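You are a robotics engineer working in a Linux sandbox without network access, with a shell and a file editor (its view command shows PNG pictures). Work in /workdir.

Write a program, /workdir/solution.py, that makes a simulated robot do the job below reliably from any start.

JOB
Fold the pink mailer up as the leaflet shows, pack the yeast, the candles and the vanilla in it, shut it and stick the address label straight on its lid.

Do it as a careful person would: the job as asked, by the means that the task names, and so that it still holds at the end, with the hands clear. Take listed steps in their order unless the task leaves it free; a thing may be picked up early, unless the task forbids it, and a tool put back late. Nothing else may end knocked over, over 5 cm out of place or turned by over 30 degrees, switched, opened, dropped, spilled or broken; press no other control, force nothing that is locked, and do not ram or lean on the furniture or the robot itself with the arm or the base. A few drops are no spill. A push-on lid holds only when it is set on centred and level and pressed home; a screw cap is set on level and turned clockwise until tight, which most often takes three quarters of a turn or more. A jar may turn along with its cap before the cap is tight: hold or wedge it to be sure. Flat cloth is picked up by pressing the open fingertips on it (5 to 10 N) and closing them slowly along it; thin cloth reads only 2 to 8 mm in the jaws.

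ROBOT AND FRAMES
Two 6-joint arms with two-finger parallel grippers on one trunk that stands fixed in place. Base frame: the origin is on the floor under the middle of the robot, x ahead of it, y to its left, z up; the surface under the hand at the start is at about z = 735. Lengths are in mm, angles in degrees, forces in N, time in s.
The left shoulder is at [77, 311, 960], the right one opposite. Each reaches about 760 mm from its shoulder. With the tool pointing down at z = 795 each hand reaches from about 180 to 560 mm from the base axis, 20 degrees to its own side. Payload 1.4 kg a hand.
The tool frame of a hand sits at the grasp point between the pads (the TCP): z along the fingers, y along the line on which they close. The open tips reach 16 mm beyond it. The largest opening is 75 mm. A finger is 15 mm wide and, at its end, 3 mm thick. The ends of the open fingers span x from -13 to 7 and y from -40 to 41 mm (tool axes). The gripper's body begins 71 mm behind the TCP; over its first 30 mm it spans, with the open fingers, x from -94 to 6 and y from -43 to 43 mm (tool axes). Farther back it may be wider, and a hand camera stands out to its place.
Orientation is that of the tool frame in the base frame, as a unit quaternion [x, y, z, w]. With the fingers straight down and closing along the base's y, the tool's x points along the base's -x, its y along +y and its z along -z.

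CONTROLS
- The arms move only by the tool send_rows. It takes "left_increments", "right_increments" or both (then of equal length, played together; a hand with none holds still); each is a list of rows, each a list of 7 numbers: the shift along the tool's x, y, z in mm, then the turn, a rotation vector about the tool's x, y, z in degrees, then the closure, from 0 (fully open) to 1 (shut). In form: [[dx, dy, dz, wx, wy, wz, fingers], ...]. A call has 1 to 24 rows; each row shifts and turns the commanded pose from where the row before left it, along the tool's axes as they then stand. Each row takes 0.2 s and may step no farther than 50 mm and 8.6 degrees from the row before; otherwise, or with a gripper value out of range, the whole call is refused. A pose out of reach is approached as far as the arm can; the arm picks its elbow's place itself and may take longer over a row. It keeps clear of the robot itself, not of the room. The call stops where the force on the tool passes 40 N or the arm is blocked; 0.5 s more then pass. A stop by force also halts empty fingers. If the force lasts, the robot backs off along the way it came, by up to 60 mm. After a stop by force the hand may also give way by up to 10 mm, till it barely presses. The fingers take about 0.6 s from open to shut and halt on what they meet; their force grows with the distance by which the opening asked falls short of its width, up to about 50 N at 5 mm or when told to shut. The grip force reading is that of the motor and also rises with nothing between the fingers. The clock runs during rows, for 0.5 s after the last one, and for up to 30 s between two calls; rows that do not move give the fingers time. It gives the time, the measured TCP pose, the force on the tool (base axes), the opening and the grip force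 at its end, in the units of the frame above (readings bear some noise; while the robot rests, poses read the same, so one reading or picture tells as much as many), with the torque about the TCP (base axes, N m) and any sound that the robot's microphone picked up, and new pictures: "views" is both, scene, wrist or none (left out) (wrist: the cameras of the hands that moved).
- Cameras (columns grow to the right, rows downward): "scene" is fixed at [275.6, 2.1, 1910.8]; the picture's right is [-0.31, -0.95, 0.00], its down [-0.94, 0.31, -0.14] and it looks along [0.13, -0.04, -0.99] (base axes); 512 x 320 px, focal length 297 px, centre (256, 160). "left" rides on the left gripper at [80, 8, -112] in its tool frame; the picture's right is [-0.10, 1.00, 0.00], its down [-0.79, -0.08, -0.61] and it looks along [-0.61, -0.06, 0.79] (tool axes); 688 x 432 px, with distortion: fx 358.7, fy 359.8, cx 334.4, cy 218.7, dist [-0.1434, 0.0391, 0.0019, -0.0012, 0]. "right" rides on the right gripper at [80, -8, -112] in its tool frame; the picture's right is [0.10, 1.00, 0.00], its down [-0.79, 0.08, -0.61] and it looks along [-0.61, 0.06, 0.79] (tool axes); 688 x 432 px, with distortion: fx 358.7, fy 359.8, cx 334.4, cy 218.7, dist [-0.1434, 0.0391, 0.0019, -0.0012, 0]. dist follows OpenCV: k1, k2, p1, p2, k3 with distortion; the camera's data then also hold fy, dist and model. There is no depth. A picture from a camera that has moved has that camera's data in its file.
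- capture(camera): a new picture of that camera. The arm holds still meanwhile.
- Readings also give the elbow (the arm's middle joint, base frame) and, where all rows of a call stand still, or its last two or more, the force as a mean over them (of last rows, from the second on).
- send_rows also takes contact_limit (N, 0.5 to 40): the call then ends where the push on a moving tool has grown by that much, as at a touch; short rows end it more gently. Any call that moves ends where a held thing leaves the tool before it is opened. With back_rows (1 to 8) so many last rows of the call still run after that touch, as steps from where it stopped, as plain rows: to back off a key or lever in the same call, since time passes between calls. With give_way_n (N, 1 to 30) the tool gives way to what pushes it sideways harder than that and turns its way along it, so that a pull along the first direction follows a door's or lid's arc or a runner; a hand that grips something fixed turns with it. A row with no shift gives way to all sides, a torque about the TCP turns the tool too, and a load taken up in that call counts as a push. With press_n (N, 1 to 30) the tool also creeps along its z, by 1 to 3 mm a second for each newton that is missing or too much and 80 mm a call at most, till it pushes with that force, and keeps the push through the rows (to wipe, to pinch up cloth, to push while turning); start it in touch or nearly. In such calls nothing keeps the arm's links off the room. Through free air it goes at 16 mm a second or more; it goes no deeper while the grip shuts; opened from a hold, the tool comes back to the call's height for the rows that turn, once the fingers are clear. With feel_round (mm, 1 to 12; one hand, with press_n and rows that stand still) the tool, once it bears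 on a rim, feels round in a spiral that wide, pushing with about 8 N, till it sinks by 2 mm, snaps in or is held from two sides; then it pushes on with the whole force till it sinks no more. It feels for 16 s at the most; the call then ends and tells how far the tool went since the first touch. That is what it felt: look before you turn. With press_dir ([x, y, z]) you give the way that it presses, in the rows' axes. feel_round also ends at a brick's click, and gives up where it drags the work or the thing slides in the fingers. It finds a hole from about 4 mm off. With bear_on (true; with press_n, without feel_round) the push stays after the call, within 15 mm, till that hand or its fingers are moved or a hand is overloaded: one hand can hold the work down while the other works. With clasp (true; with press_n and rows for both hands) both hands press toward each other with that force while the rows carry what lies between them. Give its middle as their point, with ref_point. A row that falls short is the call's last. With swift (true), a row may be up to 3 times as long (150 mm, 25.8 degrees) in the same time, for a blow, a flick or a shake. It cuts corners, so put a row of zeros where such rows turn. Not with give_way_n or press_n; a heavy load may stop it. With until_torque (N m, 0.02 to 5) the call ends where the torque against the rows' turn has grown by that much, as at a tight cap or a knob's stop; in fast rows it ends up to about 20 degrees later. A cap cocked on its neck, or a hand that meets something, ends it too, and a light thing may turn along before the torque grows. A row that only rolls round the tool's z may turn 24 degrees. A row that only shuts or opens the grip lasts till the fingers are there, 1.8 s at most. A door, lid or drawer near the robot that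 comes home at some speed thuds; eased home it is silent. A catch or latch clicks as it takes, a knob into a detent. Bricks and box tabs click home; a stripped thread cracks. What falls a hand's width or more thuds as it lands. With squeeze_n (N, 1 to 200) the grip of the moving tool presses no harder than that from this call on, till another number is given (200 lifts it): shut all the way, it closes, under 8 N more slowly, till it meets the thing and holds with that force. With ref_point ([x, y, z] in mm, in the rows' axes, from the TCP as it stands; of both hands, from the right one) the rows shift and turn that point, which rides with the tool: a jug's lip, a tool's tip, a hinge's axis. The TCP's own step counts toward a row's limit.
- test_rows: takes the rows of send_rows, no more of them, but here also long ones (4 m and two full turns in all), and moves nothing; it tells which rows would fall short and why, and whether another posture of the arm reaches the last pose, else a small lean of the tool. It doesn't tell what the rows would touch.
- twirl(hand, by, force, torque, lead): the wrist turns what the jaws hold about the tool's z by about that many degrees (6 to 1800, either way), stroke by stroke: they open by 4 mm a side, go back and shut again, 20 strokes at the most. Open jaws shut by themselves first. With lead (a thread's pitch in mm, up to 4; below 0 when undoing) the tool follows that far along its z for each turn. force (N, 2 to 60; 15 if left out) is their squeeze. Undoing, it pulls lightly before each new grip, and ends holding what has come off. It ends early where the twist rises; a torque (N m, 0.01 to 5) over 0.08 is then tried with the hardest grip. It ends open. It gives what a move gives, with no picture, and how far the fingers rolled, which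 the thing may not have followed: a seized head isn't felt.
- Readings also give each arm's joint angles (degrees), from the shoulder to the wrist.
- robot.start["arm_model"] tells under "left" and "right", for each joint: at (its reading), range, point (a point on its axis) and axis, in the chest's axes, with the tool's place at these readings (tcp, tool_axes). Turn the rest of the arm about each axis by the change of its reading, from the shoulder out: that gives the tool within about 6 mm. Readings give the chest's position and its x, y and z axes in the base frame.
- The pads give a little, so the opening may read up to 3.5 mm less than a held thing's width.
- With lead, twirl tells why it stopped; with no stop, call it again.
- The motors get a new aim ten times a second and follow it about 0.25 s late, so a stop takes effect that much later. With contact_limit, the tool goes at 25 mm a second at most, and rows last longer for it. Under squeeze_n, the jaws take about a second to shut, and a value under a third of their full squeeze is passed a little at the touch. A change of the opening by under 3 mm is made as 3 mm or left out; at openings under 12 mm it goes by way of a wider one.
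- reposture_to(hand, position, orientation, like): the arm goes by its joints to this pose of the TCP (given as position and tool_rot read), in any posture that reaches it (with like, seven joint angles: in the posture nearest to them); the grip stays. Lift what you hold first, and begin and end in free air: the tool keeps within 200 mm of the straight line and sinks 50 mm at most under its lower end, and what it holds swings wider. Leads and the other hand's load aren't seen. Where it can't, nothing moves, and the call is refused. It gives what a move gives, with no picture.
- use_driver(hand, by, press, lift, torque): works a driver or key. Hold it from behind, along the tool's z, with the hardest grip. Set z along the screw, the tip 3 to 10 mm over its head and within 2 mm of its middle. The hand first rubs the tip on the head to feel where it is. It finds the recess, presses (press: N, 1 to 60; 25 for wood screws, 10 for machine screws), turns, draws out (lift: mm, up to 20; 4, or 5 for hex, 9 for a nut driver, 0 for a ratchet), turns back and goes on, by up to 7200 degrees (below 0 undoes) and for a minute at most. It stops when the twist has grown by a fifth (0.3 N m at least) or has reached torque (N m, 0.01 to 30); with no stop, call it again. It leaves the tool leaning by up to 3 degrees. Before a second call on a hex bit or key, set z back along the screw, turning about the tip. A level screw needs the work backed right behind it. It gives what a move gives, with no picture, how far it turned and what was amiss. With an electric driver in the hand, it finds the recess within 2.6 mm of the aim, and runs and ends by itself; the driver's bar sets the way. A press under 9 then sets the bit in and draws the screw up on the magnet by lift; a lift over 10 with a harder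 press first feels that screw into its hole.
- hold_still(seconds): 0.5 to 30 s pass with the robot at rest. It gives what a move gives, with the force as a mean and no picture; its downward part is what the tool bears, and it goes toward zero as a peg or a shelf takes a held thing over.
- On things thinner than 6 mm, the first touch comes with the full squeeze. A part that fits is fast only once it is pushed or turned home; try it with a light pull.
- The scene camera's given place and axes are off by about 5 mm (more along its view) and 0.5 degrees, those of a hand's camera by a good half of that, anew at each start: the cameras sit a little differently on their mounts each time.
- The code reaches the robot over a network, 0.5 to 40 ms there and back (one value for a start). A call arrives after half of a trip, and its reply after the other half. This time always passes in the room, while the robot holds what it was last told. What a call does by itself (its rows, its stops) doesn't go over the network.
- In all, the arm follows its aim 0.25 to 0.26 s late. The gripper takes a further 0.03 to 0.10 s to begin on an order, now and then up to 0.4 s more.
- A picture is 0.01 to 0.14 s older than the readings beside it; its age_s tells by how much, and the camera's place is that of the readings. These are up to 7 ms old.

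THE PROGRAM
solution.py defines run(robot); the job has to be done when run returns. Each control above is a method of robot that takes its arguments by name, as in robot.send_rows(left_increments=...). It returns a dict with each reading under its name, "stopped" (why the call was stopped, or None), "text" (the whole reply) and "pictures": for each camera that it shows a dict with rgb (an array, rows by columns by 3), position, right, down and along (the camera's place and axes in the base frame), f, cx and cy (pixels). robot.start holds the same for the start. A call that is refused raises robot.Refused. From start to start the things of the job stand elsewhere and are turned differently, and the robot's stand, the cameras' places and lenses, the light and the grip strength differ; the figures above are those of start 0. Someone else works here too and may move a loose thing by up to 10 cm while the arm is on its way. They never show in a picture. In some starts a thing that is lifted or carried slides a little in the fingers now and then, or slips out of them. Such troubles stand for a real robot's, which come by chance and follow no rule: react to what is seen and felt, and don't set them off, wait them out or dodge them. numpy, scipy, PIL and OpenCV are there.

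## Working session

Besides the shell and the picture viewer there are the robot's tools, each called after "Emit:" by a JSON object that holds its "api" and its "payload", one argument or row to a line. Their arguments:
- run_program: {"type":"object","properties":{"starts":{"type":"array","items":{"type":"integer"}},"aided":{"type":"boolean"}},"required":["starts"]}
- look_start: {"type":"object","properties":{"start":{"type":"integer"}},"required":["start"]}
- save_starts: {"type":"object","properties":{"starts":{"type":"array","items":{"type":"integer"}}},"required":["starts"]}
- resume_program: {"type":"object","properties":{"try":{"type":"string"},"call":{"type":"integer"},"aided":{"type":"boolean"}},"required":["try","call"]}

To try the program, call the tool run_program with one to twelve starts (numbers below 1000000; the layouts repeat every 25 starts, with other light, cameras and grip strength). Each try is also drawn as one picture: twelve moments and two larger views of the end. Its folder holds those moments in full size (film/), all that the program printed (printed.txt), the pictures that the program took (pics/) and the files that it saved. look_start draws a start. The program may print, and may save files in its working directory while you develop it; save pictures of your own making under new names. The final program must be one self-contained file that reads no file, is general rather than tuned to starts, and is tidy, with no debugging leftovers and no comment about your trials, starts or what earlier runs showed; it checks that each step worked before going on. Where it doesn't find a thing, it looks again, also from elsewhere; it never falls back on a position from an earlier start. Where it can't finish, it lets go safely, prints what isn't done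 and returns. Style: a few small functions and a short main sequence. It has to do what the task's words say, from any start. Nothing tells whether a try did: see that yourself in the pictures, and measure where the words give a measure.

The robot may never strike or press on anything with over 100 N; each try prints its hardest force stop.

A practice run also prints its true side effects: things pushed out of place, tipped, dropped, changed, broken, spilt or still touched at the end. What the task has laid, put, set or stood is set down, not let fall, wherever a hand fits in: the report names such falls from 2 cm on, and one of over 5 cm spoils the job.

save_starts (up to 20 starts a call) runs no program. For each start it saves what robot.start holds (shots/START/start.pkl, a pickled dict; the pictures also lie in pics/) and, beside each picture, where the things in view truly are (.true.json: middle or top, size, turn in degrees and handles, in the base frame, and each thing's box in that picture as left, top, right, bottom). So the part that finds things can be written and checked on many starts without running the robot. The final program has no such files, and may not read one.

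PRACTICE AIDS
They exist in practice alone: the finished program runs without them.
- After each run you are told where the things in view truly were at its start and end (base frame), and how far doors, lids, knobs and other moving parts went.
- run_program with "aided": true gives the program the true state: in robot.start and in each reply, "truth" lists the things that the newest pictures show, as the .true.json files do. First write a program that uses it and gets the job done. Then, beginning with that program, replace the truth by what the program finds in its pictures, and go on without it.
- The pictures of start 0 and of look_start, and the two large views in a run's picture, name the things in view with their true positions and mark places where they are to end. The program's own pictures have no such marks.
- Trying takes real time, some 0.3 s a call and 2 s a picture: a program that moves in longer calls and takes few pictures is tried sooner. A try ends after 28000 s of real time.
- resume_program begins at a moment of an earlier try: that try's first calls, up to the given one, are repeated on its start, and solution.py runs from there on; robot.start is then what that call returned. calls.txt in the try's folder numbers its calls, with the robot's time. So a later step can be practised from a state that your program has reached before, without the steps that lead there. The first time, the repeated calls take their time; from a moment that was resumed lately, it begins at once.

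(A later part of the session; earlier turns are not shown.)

```bash
cd /workdir && for r in 090_start33 090_start46 104_start1011; do echo $r; grep -E "pinched w|leant|pressed|eased|home|heard" runs/$r/log.txt | cut -c1-150; done
```

```text
090_start33
  #591 pinched w 9.5 F [-3.3  4.2  4.3] at [ 5.9 98.5 29.6] 90.4 57.9 121.6 tab 91.9 4.2 clicks 0
  #593 leant w 19.3 F [ 1.1 -4.3 -1.7] at [-58.8  93.8  29.7] 90.4 49.3 124.0 tab 85.2 5.4 clicks 0
  #597 pressed w 10.4 F [ 1.3 -9.4 29. ] at [-65.   91.   15.8] 89.8 73.6 106.6 tab 92.0 2.5 clicks 0
  #598 TEXT heard: click, click
  #600 eased w 10.4 F [-3.2 -0.9 14.4] at [-60.1  92.9  21.2] 89.8 82.2 98.2 tab 92.0 1.5 clicks 2
  #646 pinched w 8.8 F [-4.  -1.9  2.2] at [10.3 95.9 30.1] 90.4 57.3 122.2 tab 92.0 4.2 clicks 2
  #648 leant w 18.2 F [ 1.6  3.7 -1.9] at [-53.   96.7  30.2] 90.4 48.6 124.4 tab 84.9 5.5 clicks 2
  #652 TEXT heard: click, click
  #653 pressed w 10.4 F [-2.5  5.  33.6] at [-52.4 100.1  20.3] 89.6 92.3 88.0 tab 91.9 0.3 clicks 4
  #656 eased w 10.6 F [-5.2  0.  16.8] at [-51.1  96.1  21.9] 90.2 92.3 88.0 tab 91.9 0.2 clicks 4
090_start46
  #681 pinched w 9.2 F [-4.2  4.7  2.8] at [13.4 98.5 31.1] 90.4 57.6 121.9 tab 92.0 4.2 clicks 0
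  #683 leant w 18.5 F [ 1.8 -3.9 -1.9] at [-51.8  96.3  30.9] 90.4 49.8 123.4 tab 85.0 5.4 clicks 0
  #687 pressed w 10.6 F [  3.8 -11.5  23.2] at [-55.9  92.   12.9] 89.9 71.8 108.2 tab 91.9 2.7 clicks 0
  #688 TEXT heard: click, click
  #690 eased w 10.6 F [-0.1 -0.9 14.2] at [-51.9  93.6  19. ] 89.7 86.3 94.0 tab 91.9 1.0 clicks 2
  #736 pinched w 8.8 F [-1.8 -2.1  4.2] at [14.3 97.5 31.6] 90.4 57.5 122.0 tab 92.0 4.2 clicks 2
  #738 leant w 18.0 F [ 1.4  4.2 -1.2] at [-49.   97.4  30.7] 90.4 48.6 124.4 tab 84.9 5.5 clicks 2
  #742 TEXT heard: click, click
  #743 pressed w 11.0 F [ 0.6  5.4 31.9] at [-48.4 103.   20.2] 89.6 93.3 87.1 tab 92.0 0.1 clicks 4
  #746 eased w 11.0 F [-1.3 -1.1 14.6] at [-47.7  96.8  21.7] 90.3 93.3 87.1 tab 92.0 0.1 clicks 4
104_start1011
  #677 pinched w 9.1 F [-3.1  2.5  2.8] at [14.4 98.  30.6] 90.4 57.7 121.8 tab 92.0 4.2 clicks 0
  #679 leant w 18.4 F [ 1.7 -2.9 -1.9] at [-50.4  93.4  29. ] 90.4 47.3 124.9 tab 84.0 5.8 clicks 0
  #682 TEXT heard: click, click
  #683 pressed w 10.9 F [ 2.  -4.7 29.4] at [-51.6  92.   18.5] 89.7 81.1 99.2 tab 92.0 1.6 clicks 2
  #686 eased w 10.9 F [ 1.3 -0.3 13.1] at [-49.3  89.1  22.1] 90.3 84.0 96.3 tab 91.9 1.2 clicks 2
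  #689 home w 17.0 F [ 2.8  0.4 22.1] at [-51.5  85.6  21.6] 90.0 89.2 91.2 tab 92.0 0.6 clicks 2
  #739 pinched w 9.0 F [-2.6 -3.   2.6] at [11.4 98.4 30. ] 90.4 57.6 121.9 tab 92.0 4.2 clicks 2
  #741 leant w 18.1 F [ 1.6  3.7 -0.4] at [-52.1  97.7  28.1] 90.4 48.4 124.7 tab 85.0 5.5 clicks 2
  #745 TEXT heard: click, click
  #746 pressed w 10.2 F [-0.6  7.9 31.2] at [-54.3  99.3  18.6] 89.6 88.0 92.4 tab 92.0 0.8 clicks 4
  #749 eased w 10.9 F [-3.4  1.  14.9] at [-51.5  97.1  21.5] 89.6 92.5 87.8 tab 91.9 0.2 clicks 4
  #752 home w 16.8 F [ 0.3  0.6 25.7] at [-55.1  97.8  18.2] 89.6 91.7 87.7 tab 90.8 0.3 clicks 4
```

```bash
cd /workdir && cat src/f_lid.py; cat src/d2_set.py
```

```text
# ---- The lid ----


UPRIGHT = {"back": 90}


def bend_flap(bot, arm, box):
    """Grip the tuck flap by its corner and turn it forward while the lid leans back."""
    side = box.toward(arm)

    def at(flap, lid, out=0, pull=0):
        R, t = lift({**UPRIGHT, "lid": lid, "flap": flap}, "flap")
        along = turn(Z, 245) @ X
        return side(R @ (vec(286, 58, CARD / 2) - out * along) + t, R @ frame(along, -X), pull * turn(Y, -lid) @ X)

    arm.use()
    bot.travel(arm, at(0, 0, 70), grip=0.2)
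    bot.land(arm, at(0, 0), at(0, 0, 25).p - at(0, 0).p)
    bot.jaws(arm, 0, rows=6, squeeze_n=25)
    show(bot, arm, side, 'gripped')
    for flap in (30, 60, 90, 110, 122):
        bot.follow(arm, at(flap, -0.36 * flap, pull=3))
        show(bot, arm, side, 'flap %d' % flap)
    bot.wait(3)
    arm.bias *= 0
    bot.go(arm, at(96, -24), step=8)
    bot.jaws(arm, 30, squeeze_n=200)
    bot.go(arm, at(96, -24, 60), step=15)
    show(bot, arm, side, 'flap left')
    bot.go(arm, Pose(arm.aim.p + 90 * side.axes[:, 1], arm.aim.R))
    rise(bot, arm)


def fold_wing(bot, arm, box):
    """Push a wing round with one finger, then squeeze it toward the lid."""
    side = box.toward(arm)
    folds = {**UPRIGHT, "lid": -9}
    lid, t = lift(folds, "lid")

    def at(angle, opening, push=0, out=0):
        R, t = lift({**folds, ("wing", 1): angle}, ("wing", 1))
        tool = hand(258, np.interp(angle, (0, 110), (-8, 5)), 44)
        across = tool[:, 1] * np.sign(tool[0, 1])
        return side(R @ vec(178, 130 + out, -3) + t + across * opening / 2, tool, push * R[:, 2])

    arm.use()
    bot.travel(arm, at(-22, 62, out=60), grip=1 - 62 / 75)
    arm.sync()
    for angle, push in ((-22, 0), (0, 1), (25, 3), (50, 3), (75, 3), (95, 3), (115, 3), (135, 3)):
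        bot.follow(arm, at(angle, 62, push))
        show(bot, arm, side, 'wing %d' % angle, at(angle, 62, push))
    shut = side(lid @ vec(178, 40, 8) + t, hand(261, 6, 44))
    arm.bias *= 0.5
    bot.go(arm, shut, step=5, grip=1 - 22.5 / 75, squeeze_n=25)
    bot.wait(3)
    show(bot, arm, side, 'pinched')
    arm.bias *= 0
    bot.go(arm, Pose(shut.p + 22 * side.axes[:, 1], shut.R), step=8, grip=1 - 30 / 75)  # any wider, and the wing would wedge between the jaws
    show(bot, arm, side, 'eased')
    bot.go(arm, at(100, 44), step=8, grip=1 - 44 / 75, squeeze_n=200)
    show(bot, arm, side, 'opened')
    bot.go(arm, Pose(arm.aim.p + side.axes @ vec(0, 85, 20), arm.aim.R), step=15)
    show(bot, arm, side, 'wing left')
    rise(bot, arm)


def shut_lid(bot, arm, box, start):
    """Straddle the lid's front edge, so that one finger tucks the flap in while the other brings the lid down."""
    side = box.toward(arm)

    def move(lid, tip, finger, opening, push):
        tool = turn(Y, np.interp(lid, (-15, 5, 25, 64, 72, 90), (14, 20, 0, -28, -12, -8))) @ hand(90, 0, np.interp(lid, (5, 45, 64), (65, 45, 36)))
        across = tool[:, 1] * np.sign(tool[0, 1])
        if opening is None:
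            R, t = lift({**UPRIGHT, "lid": lid}, "lid")
            opening = (t - tip) @ R[:, 2] / (across @ R[:, 2])
        return side(tip - finger * across * opening / 2, tool, push), 1 - opening / 75

    def on_flap(lid, flap, opening=None):
        R, t = lift({**UPRIGHT, "lid": lid, "flap": flap}, "flap")
        push = (flap - 60) / 18 * R[:, 2] if opening else vec(np.interp(lid, (10, 45), (-1, 0)), 0, np.interp(lid, (20, 64), (-3, -2.5)))
        return move(lid, R @ vec(289, 25, 0) + t, -1, opening, push)

    def on_lid(lid, opening, push):
        R, t = lift({**UPRIGHT, "lid": lid}, "lid")
        return move(lid, R @ vec(208, 25, 0) + t, 1, opening, push * R[:, 2])

    def follow(*steps):
        for pose, grip in steps:
            bot.go(arm, pose, step=6, grip=grip, squeeze_n=15)
            show(bot, arm, side, 'w %.0f' % (75 - 75 * grip), pose)
            if not -11 < (pose.p - arm.pose.p) @ pose.f / max(0.1, norm(pose.f)) < 14:
                raise Failed("the lid did not follow the fingers")
            arm.sync(side.axes[:, 1])

    if start < 62:
        caging = ((0, 60, 70), (10, 76, 60), (17, 90, 53), (21, 102, 44))
        steps = [on_flap(min(start + give, max(start, 45)), flap, opening) for give, flap, opening in caging]
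        steps += [on_flap(lid, np.interp(lid, (22, 55), (108, 117))) for lid in (22, 34, 45, 55, 64) if lid > min(start + 24, 50)]
        steps += [on_lid(70, 62, 3), on_lid(78, 75, 4), on_lid(86, 75, 5)]
    else:  # the flap is in already
        steps = [on_lid(start - 3, 75, 0), on_lid((start + 86) / 2, 75, 4), on_lid(86, 75, 5)]
    arm.use((4, 0, 0))
    (p, R, _), grip = steps[0]
    bot.travel(arm, Pose(p + side.axes @ vec(0, 80, max(30, TABLE + 190 - p[2])), R), grip)
    bot.go(arm, Pose(p + 25 * Z, R))
    arm.sync()
    follow(*steps)
    for push in (8, 16):
        bot.go(arm, on_lid(92, 75, push)[0], step=4)
        show(bot, arm, side, 'push %d' % push)
    bot.wait(5)
    rise(bot, arm)
    show(bot, arm, side, 'left')


# ---- Laying the table out ----


class Table:
    """What lies on the table, and the place at which the mailer is folded."""

    def __init__(self):
        self.box = Mailer()
        self.cartons = {"yeast": Block("yellow", 75, 50, 0, 20), "candles": Block("blue", 85, 42, 0, 18), "vanilla": Block("green", 66, 46, 0, 18)}
        self.label, self.feeder = Block("white", 85, 60, 75, 75), Block(None, 118, 120, 0, 75)
        self.edge, self.station = 0.0, np.zeros(3)

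    def gap(self, thing, state):
        """How near a thing in this state would come to the others."""
        others = [other.footprint(other.state) for other in (self.box, self.feeder, *self.cartons.values()) if other is not thing]
        return cdist(thing.footprint(state), np.vstack(others)).min()


def front_edge(view):
    """The x at which the bright table top begins."""
    light, bare = (view.from_above(image, vec(100, -550, TABLE), 4, 240)[0][:, :80] for image in (view.light, view.free * (view.tints["pink"] < 0)))
    return 108 + 4 * ((light[:, 4:] - light[:, :-4]) * bare[:, 4:] * bare[:, :-4]).sum(0).argmax()


def spot(view, thing, near, reach, headings, spread=(10, 10, 5)):
    """Whether a small thing shows within reach of near; if so its state is set."""
    before = thing.state
    if view and search(view, thing, near, reach, headings) + refine(thing, [view], spread, (5, 5, 3, 3)) > 1.05:
        return True
    thing.state = before
    return False


def find(bot, table, thing):
    """Look for a carton or the label: with the scene camera, then with that of the hand on its side."""
    arm, y, headings = (bot.right, -450, range(-45, 46, 9)) if thing is table.label else (bot.left, 220, range(-90, 90, 10))
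    withdraw(bot, arm)
    if spot(overview(bot), thing, vec(table.edge + 290, y), 280, headings):
        return
    for y in (400, 200, 560, 0):
        target = vec(table.edge + 250, arm.side * y, TABLE)
        if spot(see_from(bot, arm, target, hand(180, -15, 0), (400, 360)), thing, target[:2], 230, headings):
            return
    raise Failed(f"nothing {thing.colour} is to be seen")


def survey(bot, table):
    """Find everything, and choose a place for the folding that is clear of the feeder."""
    for arm in bot.arms:
        withdraw(bot, arm)
    view = overview(bot)
    table.edge = front_edge(view)
    search(view, table.box, vec(420, -50), 330, range(-180, 180, 6))
    look(bot, table.box)
    calibrate(bot, table.box)
    for thing in (*table.cartons.values(), table.label):
        find(bot, table, thing)
    table.feeder.state = np.r_[table.label.place.world(40 * X)[:2], table.label.state[2]]
    x = np.clip(bot.origin[0] + 372, table.edge + 72, table.edge + 160)
    table.station = vec(x, np.clip(table.feeder.footprint(table.feeder.state)[:, 1].max() + 350, *(bot.origin[1] + vec(-42, 25))), 0)


def route(bot, table):
    """States through which the blank gets to its station, keeping clear of other things, the table's back and the trunk."""
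    box, start, shares = table.box, table.box.state[:3], np.linspace(0, 1, 13)[:, None]
    short = wrap(table.station[2] - start[2])

    def gaps(state):
        xs = box.footprint(state)[:, 0]
        return table.gap(box, state), table.edge + 495 - xs.max(), xs.min() - 130, xs.mean() - table.edge, state[0] - bot.origin[0] - 315

    def cost(path):
        return (np.maximum(wanted - [*map(gaps, path)], 0) ** 2).sum() + 3 * abs(np.diff(path, axis=0)).sum()

    wanted = np.minimum(30, gaps(table.station))
    return min((start + shares * np.r_[table.station[:2] - start[:2], swing] + np.sin(np.pi * shares) * bend
                for swing in (short, short - math.copysign(360, short)) for bend in corners((0, -50, 50), (0, -50, 50), (0,))), key=cost)


def slide(bot, arms, path):
    """Move hands that press on a thing so that it goes along path, then ease their sideways push."""
    spots = {arm: Place(*path[0]).local(arm.pose.p) for arm in arms}
    ways = {arm: np.zeros(3) for arm in arms}
    for i in range(1, len(path) + 7):
        targets, state = {}, path[min(i, len(path) - 1)]
        for arm in arms:
            p, R, f = arm.aim
            to = np.r_[Place(*state).world(spots[arm])[:2], p[2]]
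            if i < len(path):
                ways[arm] = (to - p) / max(8, norm(to - p))
            targets[arm] = Pose(to, R, f[2] * (Z - 0.4 * ways[arm]))
        if i >= len(path) and all(norm(targets[arm].p - arm.pose.p) < 3 for arm in arms):
            break
        rows = max(len(between(arm.aim, targets[arm], 12, 6)) for arm in arms)
        bot.play({arm: between(arm.aim, targets[arm], 12, 6, rows) for arm in arms})
        for arm in arms:
            arm.sync()
        show(bot, arms[-1], Place(0, 0, 0), 'slide', targets[arms[-1]])
    for arm in arms:
        arm.bias *= 0
    bot.play({arm: [Pose(*arm.aim[:2], arm.push * Z)] * 2 for arm in arms})


def drag(bot, table, thing, spots, path, force):
    """Press on these spots of a thing, each with its own hand, and slide it along path as far as that goes."""

    def works(arm, pose):
        camera = table.feeder.place.local(pose.p + pose.R @ CAMERA)
        return arm.reaches(pose) + 5 * (camera[2] > 105 or abs(camera[:2]).max() > 100)

    with tolerating():
        for arm, spot in spots.items():
            arm.use()
            side, points = Place(0, 0, 0, arm.side), [Place(*state).world(spot + up * Z) for state in path for up in (0, 55)]
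            postures = [hand(*posture) for posture in ((90, 0, 35), (90, 0, 12), (120, 0, 15), (150, -10, 15), (150, -35, 25), (110, -30, 40))]
            R = max(postures, key=lambda R: sum(works(arm, Pose(p, side(Z, R).R)) for p in points))
            hold(bot, arm, side, side.local(points[0]), R, force, height=55)
        slide(bot, list(spots), path)
        thing.state[:3] = path[-1]
    for arm in spots:
        rise(bot, arm, 90)
        withdraw(bot, arm)


def at_station(table, slack=1):
    off = table.box.state[:3] - table.station
    return (abs(vec(*off[:2], wrap(off[2]))) < slack * vec(7, 10, 2.5)).all()


def bring_to_station(bot, table, slack=1):
    """Drag the flat blank or the shut box with both hands till it lies at its station."""
    box = table.box
    for attempt in range(10):
        look(bot, box)
        if at_station(table, slack + attempt / 10):
            box.state[2] = wrap(box.state[2])
            return
        path = route(bot, table)
        path = path[abs(path[:, 2] - path[0, 2]) < 52]
        span = norm(path[-1, :2] - path[0, :2]) + 2 * abs(path[-1, 2] - path[0, 2])
        path = path[np.unique(np.linspace(0, len(path) - 1, int(span / 30) + 2).round().astype(int))]
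        size = vec(40, 70, 70) if box["lid"] > 80 else vec(108, 135, CARD)
        across = turn(Z, -(path[0, 2] + path[-1, 2]) / 2) @ Y
        drag(bot, table, box, {arm: (arm.side * across + Z) * size for arm in bot.arms}, path, 8)
    raise Failed("the mailer could not be brought to its working place")
```

```bash
cd /workdir && python3 - <<'E'
from PIL import Image
import glob
n=['915_left','919_right','932_left','935_right','952_left','955_right','985_left','988_right','1017_left','1021_right','1037_left','1040_right','1058_left','1061_right','1083_left','1086_right','1104_left','1107_right','1124_left','1127_right']
W,H=344,216
im=Image.new('RGB',(W*4,H*5))
for i,k in enumerate(n): im.paste(Image.open(f'runs/110_start221/pics/{k}.png').resize((W,H)),(i%4*W,i//4*H))
im.save('tmp/a.png')
E
```

```text
(no output)
```

View /workdir/tmp/a.png

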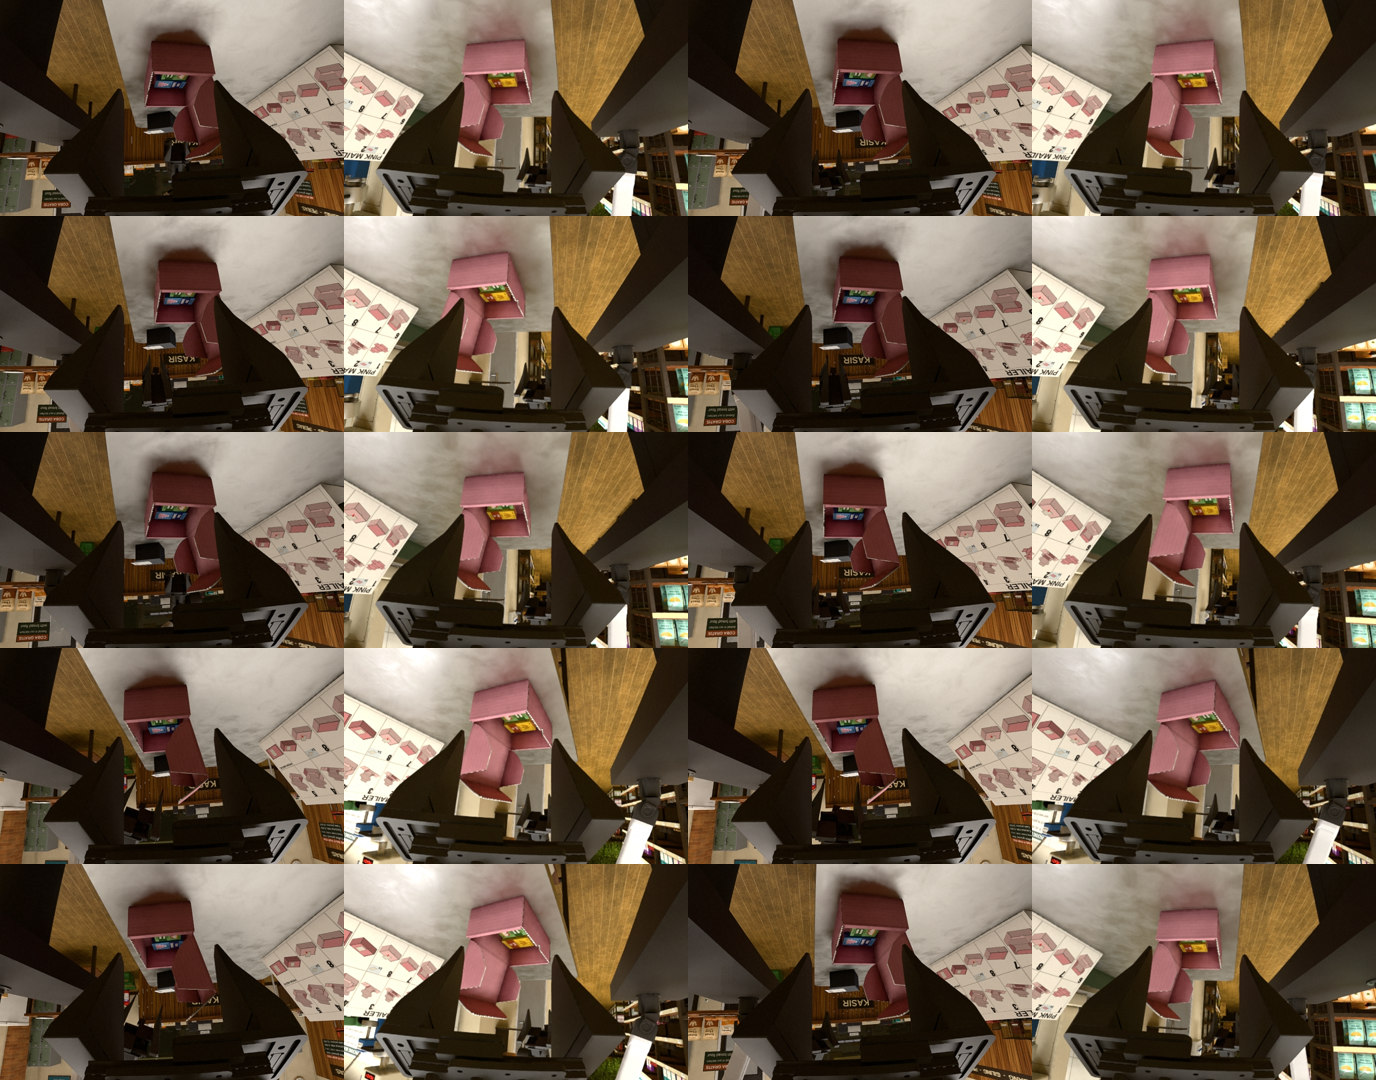

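```bash
cd /workdir && cat dev/cr.py; for r in 104 111; do python3 dev/cr.py $r 'lift the lid'; done | cut -c1-200; cat dev/dry2.py
```

```text
import sys,glob,re
for d in sorted(glob.glob('/workdir/runs/%s_*'%sys.argv[1])):
    step=None; cur=[]; out=[]
    for l in open(d+'/log.txt'):
        if l.startswith('=='): step=l[3:].split('  ')[0]
        if step not in sys.argv[2:]: continue
        m=re.search(r'(pinched|begun|rolled) (.) tip (\S+) err (\S+) F (\S+) w (\S+)',l)
        if m:
            a=re.search(r' %s=(\S+)'%{'lift the lid':'B','crease the front wall':'F','crease the left wall':'Li','crease the right wall':'Ri'}[step],l)
            if m[1]=='pinched': cur=[m[2],'e'+m[4],'F'+m[5].split(',')[2]]; out.append(cur)
            cur.append('%.0f/%s'%(float(m[6]),a[1] if a else 0))
    print(d[-2:],' | '.join(' '.join(c) for c in out))
00 r e9,-2,4 F25 60/0 56/0 56/0 56/0 56/0 55/0 55/0 55/0 | r e-6,2,4 F28 64/0 64/3 64/8 64/13 63/20 62/30 61/38 61/48
01 r e-2,1,0 F26 67/0 67/4 67/8 67/15 66/22 62/31 62/40 62/50
10 r e-3,2,3 F26 66/0 66/4 66/8 66/15 66/22 65/32 62/41 62/51
11 l e0,-2,3 F24 62/0 62/4 62/8 62/15 62/23 62/32 62/42 62/52
16 r e-4,4,4 F26 67/0 67/4 64/8 64/14 63/22 62/31 61/40 61/50
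22 r e-2,1,1 F26 64/0 64/4 64/8 64/14 63/21 62/31 62/41 61/51
23 r e-3,2,4 F29 67/0 67/4 66/8 66/14 66/22 62/32 62/42 62/52
24 r e-2,1,1 F27 66/0 66/4 65/8 65/14 62/21 62/31 62/40 61/50
54 r e-2,2,3 F26 64/0 64/4 64/8 64/14 63/21 62/30 61/40 61/50
63 r e-0,-1,0 F23 65/0 64/4 64/9 63/14 63/22 62/31 62/41 61/50
12 r e-4,1,2 F26 64/0 64/4 64/8 64/14 62/21 61/30 61/40 61/51
87 r e8,-4,3 F22 58/0 57/0 57/0 56/0 56/0 56/0 56/0 55/0 | r e-5,2,2 F27 64/0 64/3 64/7 56/0 56/0 56/0 55/0 55/0 | r e-2,0,2 F26 61/0 56/0 56/0 56/0 55/0 55/0 55/0 54/0 | r e-2,-0,3 F26 60/0 60/3 60/8
03 l e-3,1,1 F26 67/0 66/4 66/8 66/15 65/22 62/31 61/40 61/50
09 r e-3,2,1 F26 67/0 67/3 64/7 64/14 63/21 62/31 62/40 61/50
13 r e-2,-0,0 F23 65/0 65/4 65/8 65/14 57/2 57/2 56/2 56/2 | r e-3,1,-0 F26 63/3 63/3 63/8 63/14 62/22 62/31 62/41 61/51
15 r e-4,1,6 F30 66/0 66/4 66/8 65/14 62/22 62/32 62/41 62/52
16 r e-3,0,4 F27 62/0 62/4 62/8 62/14 62/22 61/32 61/42 61/52
20 r e-5,2,5 F29 68/0 68/4 68/8 67/14 67/22 62/30 62/41 61/51
"""whole-sequence dry run without vision: python3 dev/dry2.py LAYOUT.. (env DX,DY,DH shift the box at each look)"""
import sys,pickle,os,json,numpy as np
W='/workdir/tmp/dry/'+sys.argv[1]; os.makedirs(W,exist_ok=True); os.chdir(W)
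geo={}; exec(open('/workdir/dev/geo.py').read(),geo)
KNOWN=[('raise the front wall','hands'),('stick on the label','feeder'),('raise the front wall','r keepout'),('crease the front wall','r keepout')]*('ALL' not in os.environ)
def one(s):
    open('log.txt','w').close()
    G={}; exec(compile(open('/workdir/tmp/sol_dry.py').read(),'solution.py','exec'),G); D=G['D']; vec=G['vec']
    st=pickle.load(open('/workdir/shots/%d/start.pkl'%s,'rb')); st.pop('truth',None); T={}
    for c in ['scene','right','left']:
        for t in json.load(open(f'/workdir/shots/{s}/pics/000_{c}.true.json'))['things']: T[t['name']]=t
    arms=[G['Arm'](n,st) for n in('left','right')]; v0=G['View'](st['pictures']['scene'],arms); warn={}
    def flag(k,v):
        f=sys._getframe(); names=[]
        while f: names.append(f.f_code.co_name); f=f.f_back
        who=[n for n in names if n not in('flag','send','play','go','travel','send_rows','land','follow','jaws','<listcomp>','<dictcomp>','check','command','see_from','<lambda>')][0]
        k=(D['step'],who,k); warn[k]=min(v,warn.get(k,1e9))
    class Fake:
        t=0; start=st
        def step(s,dt):
            s.t+=dt; b=D['bot']; r=dict(time_s=s.t,stopped=None,text='heard: click' if D['step'].startswith('lock') and np.linalg.norm(b.left.push+b.right.push)>29 else '',pictures={})
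            for a in b.arms:
                q=a.q_aim; p,R=a.chain(q)[:2]; k=a.name+'_'
                r.update({k+'joint angles':list(np.insert(q,2,0)),k+'tool_rot':G['Rotation'].from_matrix(R).as_quat(),k+'position':p-R@G['TIP'],k+'wrist_force':[0,0,0],k+'gripper_width':round(max(9 if D['step'].startswith('lock') else 2.5,75*(1-a.grip)),1)})
            return r
        def send_rows(s,**k): return s.step(.5+.2*len(k.get('left_increments') or k['right_increments']))
        def hold_still(s,seconds): return s.step(seconds)
    pics=[0]
    def see(b,arm=None): pics[0]+=1; return v0
    def search(view,th,*a):
        if not th.state.any(): t=T[G['NAMES'].get(th.colour,'pink mailer')]; th.state=np.r_[*t['centre'][:2],G['wrap'](t['yaw']+90),th.state[3:]]
        return 1
    def look(b,box,loose=()):
        for a in b.arms*int(bool(loose) or box['front']>45):
            if not G['lookout'](b,a,box): flag('no lookout '+a.name,0)
        pics[0]+=1
        if D['step'] in('crease the left wall','crease the front wall') and not D.get(D['step']): D[D['step']]=1; box.state[:3]=D['table'].station+[float(os.environ.get(k,0)) for k in('DX','DY','DH')]
        return box.place
    def adj(a,v,b):
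        G['print']('views',len(v))
        if 'CAL' in os.environ:
            import glob
            logs=sorted(glob.glob('/workdir/runs/07[89]_*/log.txt')); L=open(logs[(s*7+int(os.environ['CAL']))%len(logs)]).read().split('\n')
            a.cal=np.array([l for l in L if l.startswith('cal '+a.name)][-1].split('[')[1].strip(']').split(),float)
        return 1
    sp=G['spot']; G['spot']=lambda v,t,n,r,h,*a:(t.state.__setitem__(slice(3),[*n,h[1]]) or True) if t.colour=='pale' else r!=15 and sp(v,t,n,r,h); G['keep']=lambda *a:0
    cr=G['crease']; G['crease']=lambda *a,**k:[cr(*a,**k),True][1]
    G.update(locate=lambda *a:1,see=see,search=search,look=look,refine=lambda *a,**k:1,adjust=adj,holds=lambda *a:True)
    cmd=G['Arm'].steer; last={}
    def command(a,*args):
        out=cmd(a,*args); q=a.q_aim; m=np.minimum(q-a.limits[:,0],a.limits[:,1]-q)
        if m.min()<5: flag('%s J%d'%(a.name[0],m.argmin()),m.min())
        w=round(75*(1-a.grip)/5)*5; P=geo['handpts'](G['Pose'](out.p+out.R@G['TIP'],out.R),w,a.side); near=P[abs(P[:,1])<300,0]
        if len(near) and near.min()<162: flag(a.name[0]+' keepout',near.min())
        p,R,_=a.true_pose(q); P=np.vstack([geo['handpts'](G['Pose'](p,R),w,a.side),geo['armpts'](a,q)]); last[a.side]=P[::3]; tb=D['table']
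        if len(last)==2:
            d=G['cdist'](*last.values()).min()
            if d<20: flag('hands',d)
        if tb.feeder.state.any():
            L=tb.feeder.place.local(P); d=np.linalg.norm(np.maximum(abs(L-[0,0,37.5])-[59,60,37.5],0),axis=1).min()
            if d<10: flag('feeder',d)
            if d<10 and 'V' in os.environ: print(D['step'],'tip',tb.box.place.local(p).round(),'pt',tb.box.place.local(P[np.linalg.norm(np.maximum(abs(L-[0,0,37.5])-[59,60,37.5],0),axis=1).argmin()]).round(),'feeder',tb.feeder.state,d)
        d=(tb.edge+495+(P[:,2]-735)*.55-P[:,0]).min()
        if tb.edge and d<20: flag('leaflet',d)
        if 'travel' in [sys._getframe(i).f_code.co_name for i in(1,2)] or 'let_go' in [sys._getframe(i).f_code.co_name for i in range(4,9)] and p[2]>735+100:
            if tb.box.state.any():
                L=tb.box.place.local(P); F=dict(zip(G['FOLDS'],tb.box.state[3:]))
                if (abs(L[:,1])<280).any():
                    d={n:geo['pdist'](L,F,n).min() for n in G['PANELS']}; n=min(d,key=d.get)
                    if d[n]<14: flag('%s %s'%(a.name[0],n),d[n]); 'V' in os.environ and print(D['step'],n,d[n].round(),'tip',tb.box.place.local(p).round(),'pt',L[geo['pdist'](L,F,n).argmin()].round(),[c.state for c in tb.cartons.values()])
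        return out
    G['Arm'].steer=command; G['_print']=lambda *a,**k:print(*a,**k) if k else None
    f=Fake(); G['run'](f); log=open('log.txt').read().split('\n')
    print('##',s,'t=%.0f calls %d pics %d'%(f.t,D['calls'],pics[0]),*[l for l in log if l.startswith(('edge','FAILED','trouble','hanging'))],'views',*[l[6:] for l in log if l.startswith('views')])
    print('  ','; '.join('%s/%s %s %.0f'%(*k,v) for k,v in warn.items() if (k[0],k[2]) not in KNOWN),flush=True)
for s in sys.argv[1:]: one(int(s))
```

```bash
cd /workdir && for d in runs/111_*; do echo $d; grep -E "== |down |pinched " $d/log.txt | sed -n '/crease the left/,$p' | grep -v "==" | cut -c1-210; done; for d in runs/104_start100 runs/104_start1187; do sed -n '/== lift the lid/,/== push/p' $d/log.txt | grep -E "pinched|look" | cut -c1-230; done
```

```text
runs/111_start203
  #267 down l tip 4,168,3 err -5,0,0 F -0,-2,24 w 74.9 M360,23 y-2 t0 | T [-0.72, 0.08, 0.04] rot [0.4 1.4 0.1] tips [3.5 0.2] [3.7 2.9]
  #268 pinched l tip 3,167,3 err -6,-1,0 F -1,-2,25 w 70.4 M360,24 y-2 t0 | T [-0.6, 0.1, 0.06] rot [ 0.3  1.3 -0.1] tips [3.2 0.2] [3.1 2.9]
  #286 down r tip 5,169,3 err -4,1,-0 F 1,-2,22 w 74.9 M360,22 y-2 t0 Li=22 | T [-0.8, 0.05, 0.01] rot [0.3 0.5 0.2] tips [5.4 2.5] [ 5.1 -0.4]
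  #287 pinched r tip 5,169,3 err -4,1,-0 F 2,-2,21 w 69.8 M360,21 y-2 t0 Li=22 | T [-0.74, 0.07, 0.04] rot [0.3 0.5 0.2] tips [5.1 2.5] [ 4.9 -0.2]
  #303 down l tip 57,117,4 err -2,1,1 F -4,0,25 w 71.0 M360,21 y-2 t0 Li=22 Ri=22 | T [0.05, 0.06, -0.02] rot [0.1 0.3 0.3] tips [131.5   0.8] [60.6  4.2]
  #304 pinched l tip 57,117,4 err -3,1,1 F -2,-1,26 w 66.6 M362,21 y-2 t0 Li=22 Ri=22 | T [0.04, 0.63, 0.04] rot [0.2 0.4 0.4] tips [128.8   0.8] [62.3  4.2]
runs/111_start209
  #223 down l tip 5,167,3 err -4,-1,0 F -1,-0,26 w 74.5 M386,-47 y1 t0 | T [-0.95, 0.06, 0.02] rot [ 0.5  0.7 -0.4] tips [5.9 0.8] [5.4 3.4]
  #224 pinched l tip 5,168,3 err -4,-0,0 F 2,1,24 w 67.2 M386,-47 y1 t0 | T [-0.88, 0.04, 0.02] rot [ 0.6  0.6 -0.4] tips [5.8 0.9] [5.4 3.1]
  #242 down r tip 2,167,3 err -7,-1,0 F 1,-2,25 w 75.0 M386,-47 y1 t0 Li=22 | T [-0.72, 0.1, 0.2] rot [ 0.3  1.1 -0.4] tips [2.5 3.1] [3.  0.3]
  #243 pinched r tip 2,167,3 err -7,-1,-0 F 0,-0,26 w 70.2 M385,-48 y1 t0 Li=22 | T [-0.9, 0.07, 0.03] rot [ 0.3  1.1 -0.5] tips [2.1 2.6] [ 2.7 -0.1]
  #261 down r tip 56,118,5 err -4,2,2 F -4,-1,27 w 71.2 M385,-47 y1 t0 Li=22 Ri=22 | T [-0.19, -0.8, -0.06] rot [0.9 0.5 0.1] tips [59.   4.5] [130.1   0.9]
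  #262 pinched r tip 57,118,4 err -3,2,1 F -0,-1,26 w 67.3 M386,-48 y2 t0 Li=22 Ri=22 | T [-0.07, 0.35, 0.07] rot [0.8 0.4 0. ] tips [61.7  4. ] [128.9   0.7]
runs/111_start213
  #241 down l tip 1,170,2 err -8,2,-1 F -0,-2,28 w 74.9 M365,-40 y1 t0 | T [-0.5, 0.04, 0.07] rot [ 0.7  1.6 -0.2] tips [0.8 0. ] [0.7 2.3]
  #242 pinched l tip 1,170,3 err -8,2,-0 F -0,-3,25 w 70.2 M365,-38 y1 t0 | T [-0.5, 0.05, 0.08] rot [ 0.5  1.6 -0.2] tips [1.  0.3] [0.8 2.7]
  #261 down r tip 5,168,2 err -4,0,-1 F 3,-2,22 w 75.0 M365,-38 y1 t0 Li=22 | T [-0.85, 0.08, 0.1] rot [ 0.6  1.5 -0.2] tips [4.6 1.9] [ 4.9 -0.6]
  #262 pinched r tip 4,168,2 err -5,0,-1 F 2,-1,20 w 69.6 M365,-39 y1 t0 Li=22 | T [-0.75, 0.06, 0.07] rot [ 0.7  1.7 -0.4] tips [4.1 1.8] [ 4.5 -0.4]
  #280 down r tip 59,115,3 err -1,-1,-0 F 1,-0,24 w 71.8 M365,-39 y1 t0 Li=22 Ri=22 | T [0.11, 0.97, -0.0] rot [-0.1  0.2 -0. ] tips [61.4  2.6] [133.1  -0.8]
  #281 pinched r tip 57,116,3 err -2,-0,0 F 1,-1,23 w 65.3 M367,-39 y1 t0 Li=22 Ri=22 | T [0.06, 0.71, 0.03] rot [0.1 0.4 0. ] tips [63.1  3. ] [128.3  -0.3]
  #304 down r tip 61,117,2 err 1,1,-1 F -0,0,24 w 71.7 M365,-39 y2 t2 B=2 Li=22 Ri=22 | T [0.1, 0.95, 0.05] rot [-0.1  0.3 -0.3] tips [63.9  2.1] [135.6  -0.2]
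  #305 pinched r tip 57,117,3 err -3,1,-0 F 1,-1,26 w 63.4 M366,-39 y1 t3 B=3 Li=22 Ri=22 | T [0.12, 0.96, 0.11] rot [-0.1  1.2 -0.3] tips [64.2  2.2] [127.5  -0.8]
runs/111_start215
  #245 down l tip 1,171,4 err -8,3,1 F -2,0,28 w 75.0 M358,-49 y-0 t0 | T [-0.85, -0.01, -0.07] rot [ 0.9  1.8 -0.1] tips [1.5 1.4] [1.4 3.6]
  #246 pinched l tip 2,170,4 err -7,2,1 F -1,0,28 w 69.1 M359,-48 y-0 t0 | T [-0.98, 0.02, 0.06] rot [ 0.8  1.7 -0.2] tips [1.8 1.6] [1.6 3.6]
  #265 down r tip 3,169,4 err -6,1,1 F -2,-1,30 w 74.8 M358,-48 y-0 t0 Li=21 | T [-0.6, 0.01, 0.16] rot [ 0.9  1.5 -0.1] tips [2.7 3.9] [2.7 1.9]
  #266 pinched r tip 2,168,4 err -7,0,1 F -1,-2,27 w 71.2 M358,-49 y-0 t0 Li=21 | T [-0.62, -0.02, 0.09] rot [ 0.8  1.4 -0. ] tips [1.9 3.6] [1.9 1.5]
  #282 down r tip 57,117,9 err -2,1,6 F -1,1,28 w 71.2 M358,-49 y-0 t0 Li=21 Ri=22 | T [0.1, 1.02, 0.02] rot [ 0.1  0.4 -0.1] tips [60.2  8.5] [131.3   4.9]
  #283 pinched r tip 55,117,9 err -4,1,6 F -0,-1,30 w 65.7 M359,-49 y-0 t0 Li=21 Ri=22 | T [0.03, 0.94, 0.07] rot [0.6 0.7 0. ] tips [61.1  8.5] [126.7   4.8]
runs/111_start216
  #231 down l tip 8,169,3 err -1,1,0 F 0,-2,24 w 75.0 M394,-13 y2 t0 | T [-0.93, 0.06, 0.02] rot [0.6 0.  0.1] tips [7.8 0.7] [8.  3.2]
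  #232 pinched l tip 8,168,3 err -1,-0,0 F 1,-1,24 w 72.2 M394,-13 y2 t0 | T [-0.75, 0.09, -0.01] rot [ 0.6  0.2 -0.1] tips [8.2 0.8] [8.  3.3]
  #250 down r tip 3,171,3 err -6,3,0 F -1,-4,27 w 74.6 M394,-13 y2 t0 Li=22 | T [-0.18, 0.03, 0.01] rot [0.9 1.3 0.2] tips [3.3 3.1] [3.  0.9]
  #251 pinched r tip 3,171,3 err -6,3,0 F -2,-3,27 w 72.8 M394,-14 y2 t0 Li=22 | T [-0.45, -0.02, 0.09] rot [0.9 1.3 0.2] tips [3.4 3. ] [3.1 1. ]
  #267 down r tip 60,115,7 err 1,-1,4 F -2,-0,25 w 71.6 M394,-14 y2 t0 Li=22 Ri=23 | T [0.04, 0.93, -0.02] rot [0.4 0.1 0.1] tips [63.2  7.1] [134.7   3.8]
  #268 pinched r tip 57,116,7 err -3,0,4 F -1,1,27 w 62.3 M395,-14 y2 t0 Li=22 Ri=23 | T [-0.07, 0.88, 0.04] rot [0.9 0.7 0.1] tips [64.2  6.7] [126.4   3.2]
runs/111_start220
  #245 down l tip 2,170,2 err -7,2,-1 F -1,-0,27 w 74.5 M350,-44 y-0 t0 | T [-0.81, -0.01, -0.05] rot [ 0.7  1.  -0.1] tips [ 2.5 -0.3] [2.3 2. ]
  #246 pinched l tip 2,169,2 err -7,1,-1 F -0,-0,27 w 68.2 M350,-42 y-0 t0 | T [-0.92, 0.01, 0.04] rot [ 0.7  1.1 -0.3] tips [ 2.4 -0.4] [2.2 1.8]
  #263 down r tip 5,169,4 err -4,1,1 F -2,-0,29 w 74.5 M350,-42 y-0 t0 Li=22 | T [-0.64, -0.08, -0.06] rot [0.8 0.7 0. ] tips [5.4 4. ] [5.3 1.8]
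  #264 pinched r tip 4,168,4 err -5,0,1 F -1,-1,28 w 70.3 M350,-43 y-0 t0 Li=22 | T [-0.69, -0.02, 0.04] rot [ 0.7  0.9 -0.1] tips [4.2 3.9] [4.3 1.7]
  #283 down r tip 54,118,9 err -5,2,6 F -8,1,28 w 71.8 M350,-43 y-0 t0 Li=22 Ri=22 | T [-0.12, -0.96, -0.0] rot [0.6 0.9 0.5] tips [57.2  8.4] [128.8   4.1]
  #284 pinched r tip 55,118,8 err -5,2,5 F -2,-0,29 w 67.9 M352,-43 y-0 t0 Li=22 Ri=22 | T [-0.02, 0.68, 0.07] rot [0.6 0.7 0.5] tips [59.7  8.2] [127.5   4.4]
  #309 pinched r tip 69,114,7 err 9,-2,4 F -4,1,25 w 60.5 M383,-33 y2 t0 Li=22 Ri=22
#327 look12 [382.7 -33.2   2.2] off [ 1.1 -0.2  0.1] Li=22 Ri=22 
  #331 pinched r tip 55,118,7 err -6,2,4 F 0,-1,28 w 63.9 M383,-33 y2 t0 Li=22 Ri=22
#372 look13 [385.3 -33.    6.5] off [ 0.7 -1.   0.5] B=44 Li=21 Ri=21 
  #467 pinched r tip 68,112,6 err 8,-4,3 F -1,2,22 w 57.7 M363,-45 y-3 t0 Li=22 Ri=22
#488 look18 [362.9 -45.5  -2. ] off [-0.1 -0.5  0.9] Li=22 Ri=22 
  #494 pinched r tip 55,118,5 err -5,2,2 F -1,-1,27 w 63.8 M363,-45 y-3 t0 Li=22 Ri=22
#515 look19 [364.  -45.9  -2. ] off [-0.   0.2  0.9] Li=22 Ri=22 
  #521 pinched r tip 58,116,5 err -2,0,2 F 0,0,26 w 61.2 M365,-46 y-3 t0 Li=22 Ri=22
#542 look20 [364.3 -46.3  -2.1] off [ 0.2 -0.3  0.8] Li=22 Ri=22 
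  #548 pinched r tip 60,116,6 err -2,-0,3 F -2,1,26 w 60.3 M367,-46 y-2 t0 Li=22 Ri=22
#569 look21 [368.1 -46.8  -1.4] off [ 0.1 -0.7  0.6] Li=22 Ri=22 
  #575 pinched r tip 66,114,6 err 5,-2,3 F -3,-0,26 w 60.3 M373,-47 y0 t0 Li=22 Ri=22
#617 look22 [374.7 -46.8   4.8] off [-0.3  0.4  0.8] B=44 Li=22 Ri=22 
```

```bash
cd /workdir && cat src/b_blank.py; for r in 090 091 093 094 095; do python3 dev/cr.py $r 'lift the lid'; done | cut -c1-330
```

```text
# ---- The blank ----


def mirrored(points):
    return points + [(x, -y) for x, y in points[::-1]]


def panel_table():
    """For each panel of the flat blank: its parent, a point of its crease, the way out from there and its outline."""
    panels = {
        "base": (None, (0, 0), (1, 0), mirrored([(-61.5, 98), (61.5, 98)])),
        "front": ("base", (-61.5, 0), (-1, 0), mirrored([(-130.5, 95), (-61.5, 95)])),
        "back": ("base", (61.5, 0), (1, 0), mirrored([(61.5, 95), (130.5, 95)])),
        "lid": ("back", (130.5, 0), (1, 0), mirrored([(130.5, 87.5), (248, 87.5)])),
        "flap": ("lid", (248, 0), (1, 0), mirrored([(248, 82.3), (290, 82.3), (304, 76.5), (310.5, 62)])),
    }
    ear = [(65, 95), (65, 152.5), (112, 152.5), (126, 127), (128, 95)]
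    wing = [(130.5, 87.5), (138, 108.5), (147, 120), (156, 129), (183, 146.5), (221, 146.5), (241.5, 87.5)]
    for side in (1, -1):
        for name, parent, outline in (
            ("front ear", "front", [(-x, y) for x, y in ear[::-1]]),
            ("back ear", "back", ear),
            ("wing", "lid", wing),
            ("outer", "base", [(-63, 98), (-63, 167), (63, 167), (63, 98)]),
            ("top", ("outer", side), [(-58.5, 167), (-58.5, 174), (58.5, 174), (58.5, 167)]),
            ("inner", ("top", side), [(-58.5, 174), (-55.5, 241), (55.5, 241), (58.5, 174)]),
        ):
            panels[name, side] = parent, (0, side * outline[0][1]), (0, side), [(x, side * y) for x, y in outline][::side]
    return panels


PANELS = panel_table()
FOLDS = list(PANELS)[1:]


def lift(folds, name):
    """The turn and shift that take a panel from where it lay flat to where these fold angles put it."""
    parent, hinge, out, _ = PANELS[name]
    if parent is None:
        return np.eye(3), np.zeros(3)
    R, t = lift(folds, parent)
    hinge, fold = vec(*hinge, CARD / 2), turn((out[1], -out[0], 0), folds.get(name, 0))
    return R @ fold, R @ (hinge - fold @ hinge) + t


@lru_cache(1)
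def shadow(angles):
    """Points on the table under the edges of the panels, when the folds have these angles."""
    points = []
    for name, (*_, outline) in PANELS.items():
        R, t = lift(dict(zip(FOLDS, angles)), name)
        points += [np.linspace(a, b, 8) @ R.T[:2] + t for a, b in zip(outline, outline[1:] + outline[:1])]
    return np.vstack(points) * (X + Y)
30 r e-2,1,3 F25 63/0 63/4 62/51
31 r e-3,2,4 F27 67/0 66/4 55/0 | r e-7,2,4 F30 64/0 64/4 61/53
33 r e-5,1,4 F28 67/0 67/4 54/3 | r e-7,-1,4 F26 63/3 63/4 61/52
34 r e-3,0,1 F25 67/0 67/4 62/50
36 l e7,-0,2 F25 60/0 55/0 56/0 | l e-6,-1,2 F27 62/0 62/3 61/52
40 r e-4,1,6 F27 65/0 64/4 55/0 | r e-5,1,6 F27 63/0 62/3 61/51
41 l e-1,1,2 F24 65/0 63/4 62/50
43 l e-4,2,4 F28 66/0 66/4 56/0 | l e-5,1,3 F28 60/0 60/3 55/0 | l e-4,1,4 F26 68/0 68/4 54/0 | l e10,-1,4 F25 56/0 56/0 54/0 | l e-6,0,3 F29 68/0 68/3 54/0 | l e4,2,4 F26 57/0 57/0 56/0
44 r e-3,2,3 F28 66/0 66/4 62/51
46 l e5,2,-2 F22 56/0 56/0 55/0 | l e-2,0,-2 F24 68/0 68/3 55/0 | l e2,2,-2 F24 58/0 57/0 56/0 | l e5,1,1 F23 57/0 57/0 56/0 | l e-1,0,-2 F22 65/0 58/0 57/0 | l e-2,-1,-2 F23 65/0 65/4 62/50
47 r e-2,-1,1 F26 65/0 65/4 61/51
48 r e-2,0,4 F29 65/0 65/4 55/0 | r e-5,1,4 F28 63/0 63/3 62/52
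43 l e-4,2,4 F29 66/0 66/4 66/6 66/9 66/12 62/16 61/50
50 r e9,-1,3 F27 66/0 58/0 58/0 58/0 58/0 58/0 56/0 | r e-7,3,3 F29 67/0 67/3 67/6 66/8 66/12 66/16 56/0 | r e6,-2,3 F25 67/0 57/0 56/0 56/0 56/0 56/0 55/0 | r e2,0,4 F25 57/0 56/0 56/0 56/0 56/0 55/0 54/0 | r e-4,1,3 F29 68/0 67/5 67/7 67/10 67/14 67/19 62/52
51 r e-1,0,-0 F26 65/0 65/4 65/6 65/9 65/12 64/16 56/0 | r e-5,0,-0 F24 68/0 67/4 65/7 65/9 65/13 62/17 61/51
52 r e-3,-1,3 F26 65/0 65/4 65/6 64/9 64/12 64/17 55/0 | r e-3,1,2 F23 62/0 61/3 61/6 61/9 61/13 61/17 62/52
54 r e-3,3,3 F27 66/0 66/4 66/6 66/9 65/12 62/17 61/51
55 r e-1,-3,3 F25 63/0 63/4 63/6 63/9 63/12 62/16 62/51
57 r e-1,2,3 F27 65/0 64/4 64/6 64/8 64/12 64/16 61/51
60 r e0,-2,4 F25 64/0 64/4 63/7 63/10 63/13 63/18 62/52
63 r e-3,2,-1 F25 67/0 65/4 65/6 64/8 64/12 57/0 56/0 | r e-6,0,-1 F25 66/0 65/4 65/6 65/8 65/12 64/17 55/0 | r e3,1,-1 F25 58/0 58/0 58/0 58/0 58/0 57/0 56/0 | r e-5,2,-1 F25 66/0 66/3 66/6 65/9 63/12 62/17 61/50
66 r e-3,2,4 F26 67/0 66/4 66/7 66/10 66/13 65/17 62/51
67 l e-4,2,2 F26 65/0 65/4 65/6 65/9 64/13 64/17 61/50
70 r e-4,2,5 F30 65/0 65/4 65/6 65/9 65/12 56/0 54/0 | r e-6,2,5 F29 64/0 64/3 64/6 64/9 63/12 63/16 61/52
71 l e4,1,-1 F22 58/0 56/0 56/0 56/0 56/0 56/0 55/0 | l e-2,-2,-1 F23 70/0 70/3 70/5 69/8 69/12 64/16 61/49
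46 l e-0,-0,-2 F24 68/0 57/0 56/0 57/0 55/0 | l e-2,-2,-2 F24 69/0 58/0 55/0 56/0 54/0 | l e-3,2,-1 F22 70/0 70/3 67/7 61/7 61/50
50 r e-6,2,3 F28 67/0 67/3 66/8 56/0 54/0 | r e-5,0,3 F28 65/0 57/0 56/0 57/0 55/0 | r e2,1,3 F28 66/0 56/0 56/0 56/0 55/0 | r e-1,1,3 F28 60/0 60/4 60/10 60/10 60/54
52 r e-7,2,3 F28 67/0 67/3 67/7 56/0 55/0 | r e-6,2,3 F28 68/0 68/3 68/8 57/0 56/0 | r e-6,2,3 F28 62/0 62/3 62/7 62/8 62/51
63 r e-5,1,-1 F26 65/0 65/3 65/7 62/8 61/51
70 r e-7,1,4 F29 65/0 65/3 65/7 62/8 61/52
46 l e-0,1,-2 F23 71/0 71/4 71/8 70/14 69/22 65/32 62/40 62/49
50 r e-5,2,3 F28 67/0 67/4 67/9 67/15 66/23 62/32 62/42 62/52
52 r e-4,0,3 F28 65/0 65/4 64/8 57/0 56/0 56/0 56/0 56/0 | r e-6,1,3 F28 65/0 65/3 65/8 65/14 64/21 62/30 62/40 61/51
63 r e-2,2,-1 F26 65/0 65/4 65/8 65/14 64/21 56/3 56/3 56/3 | r e-4,0,-1 F25 64/3 64/6 63/10 62/17 62/25 62/34 62/44 62/54
70 r e-4,1,4 F29 65/0 65/4 65/8 65/14 62/21 62/31 61/41 61/51
```

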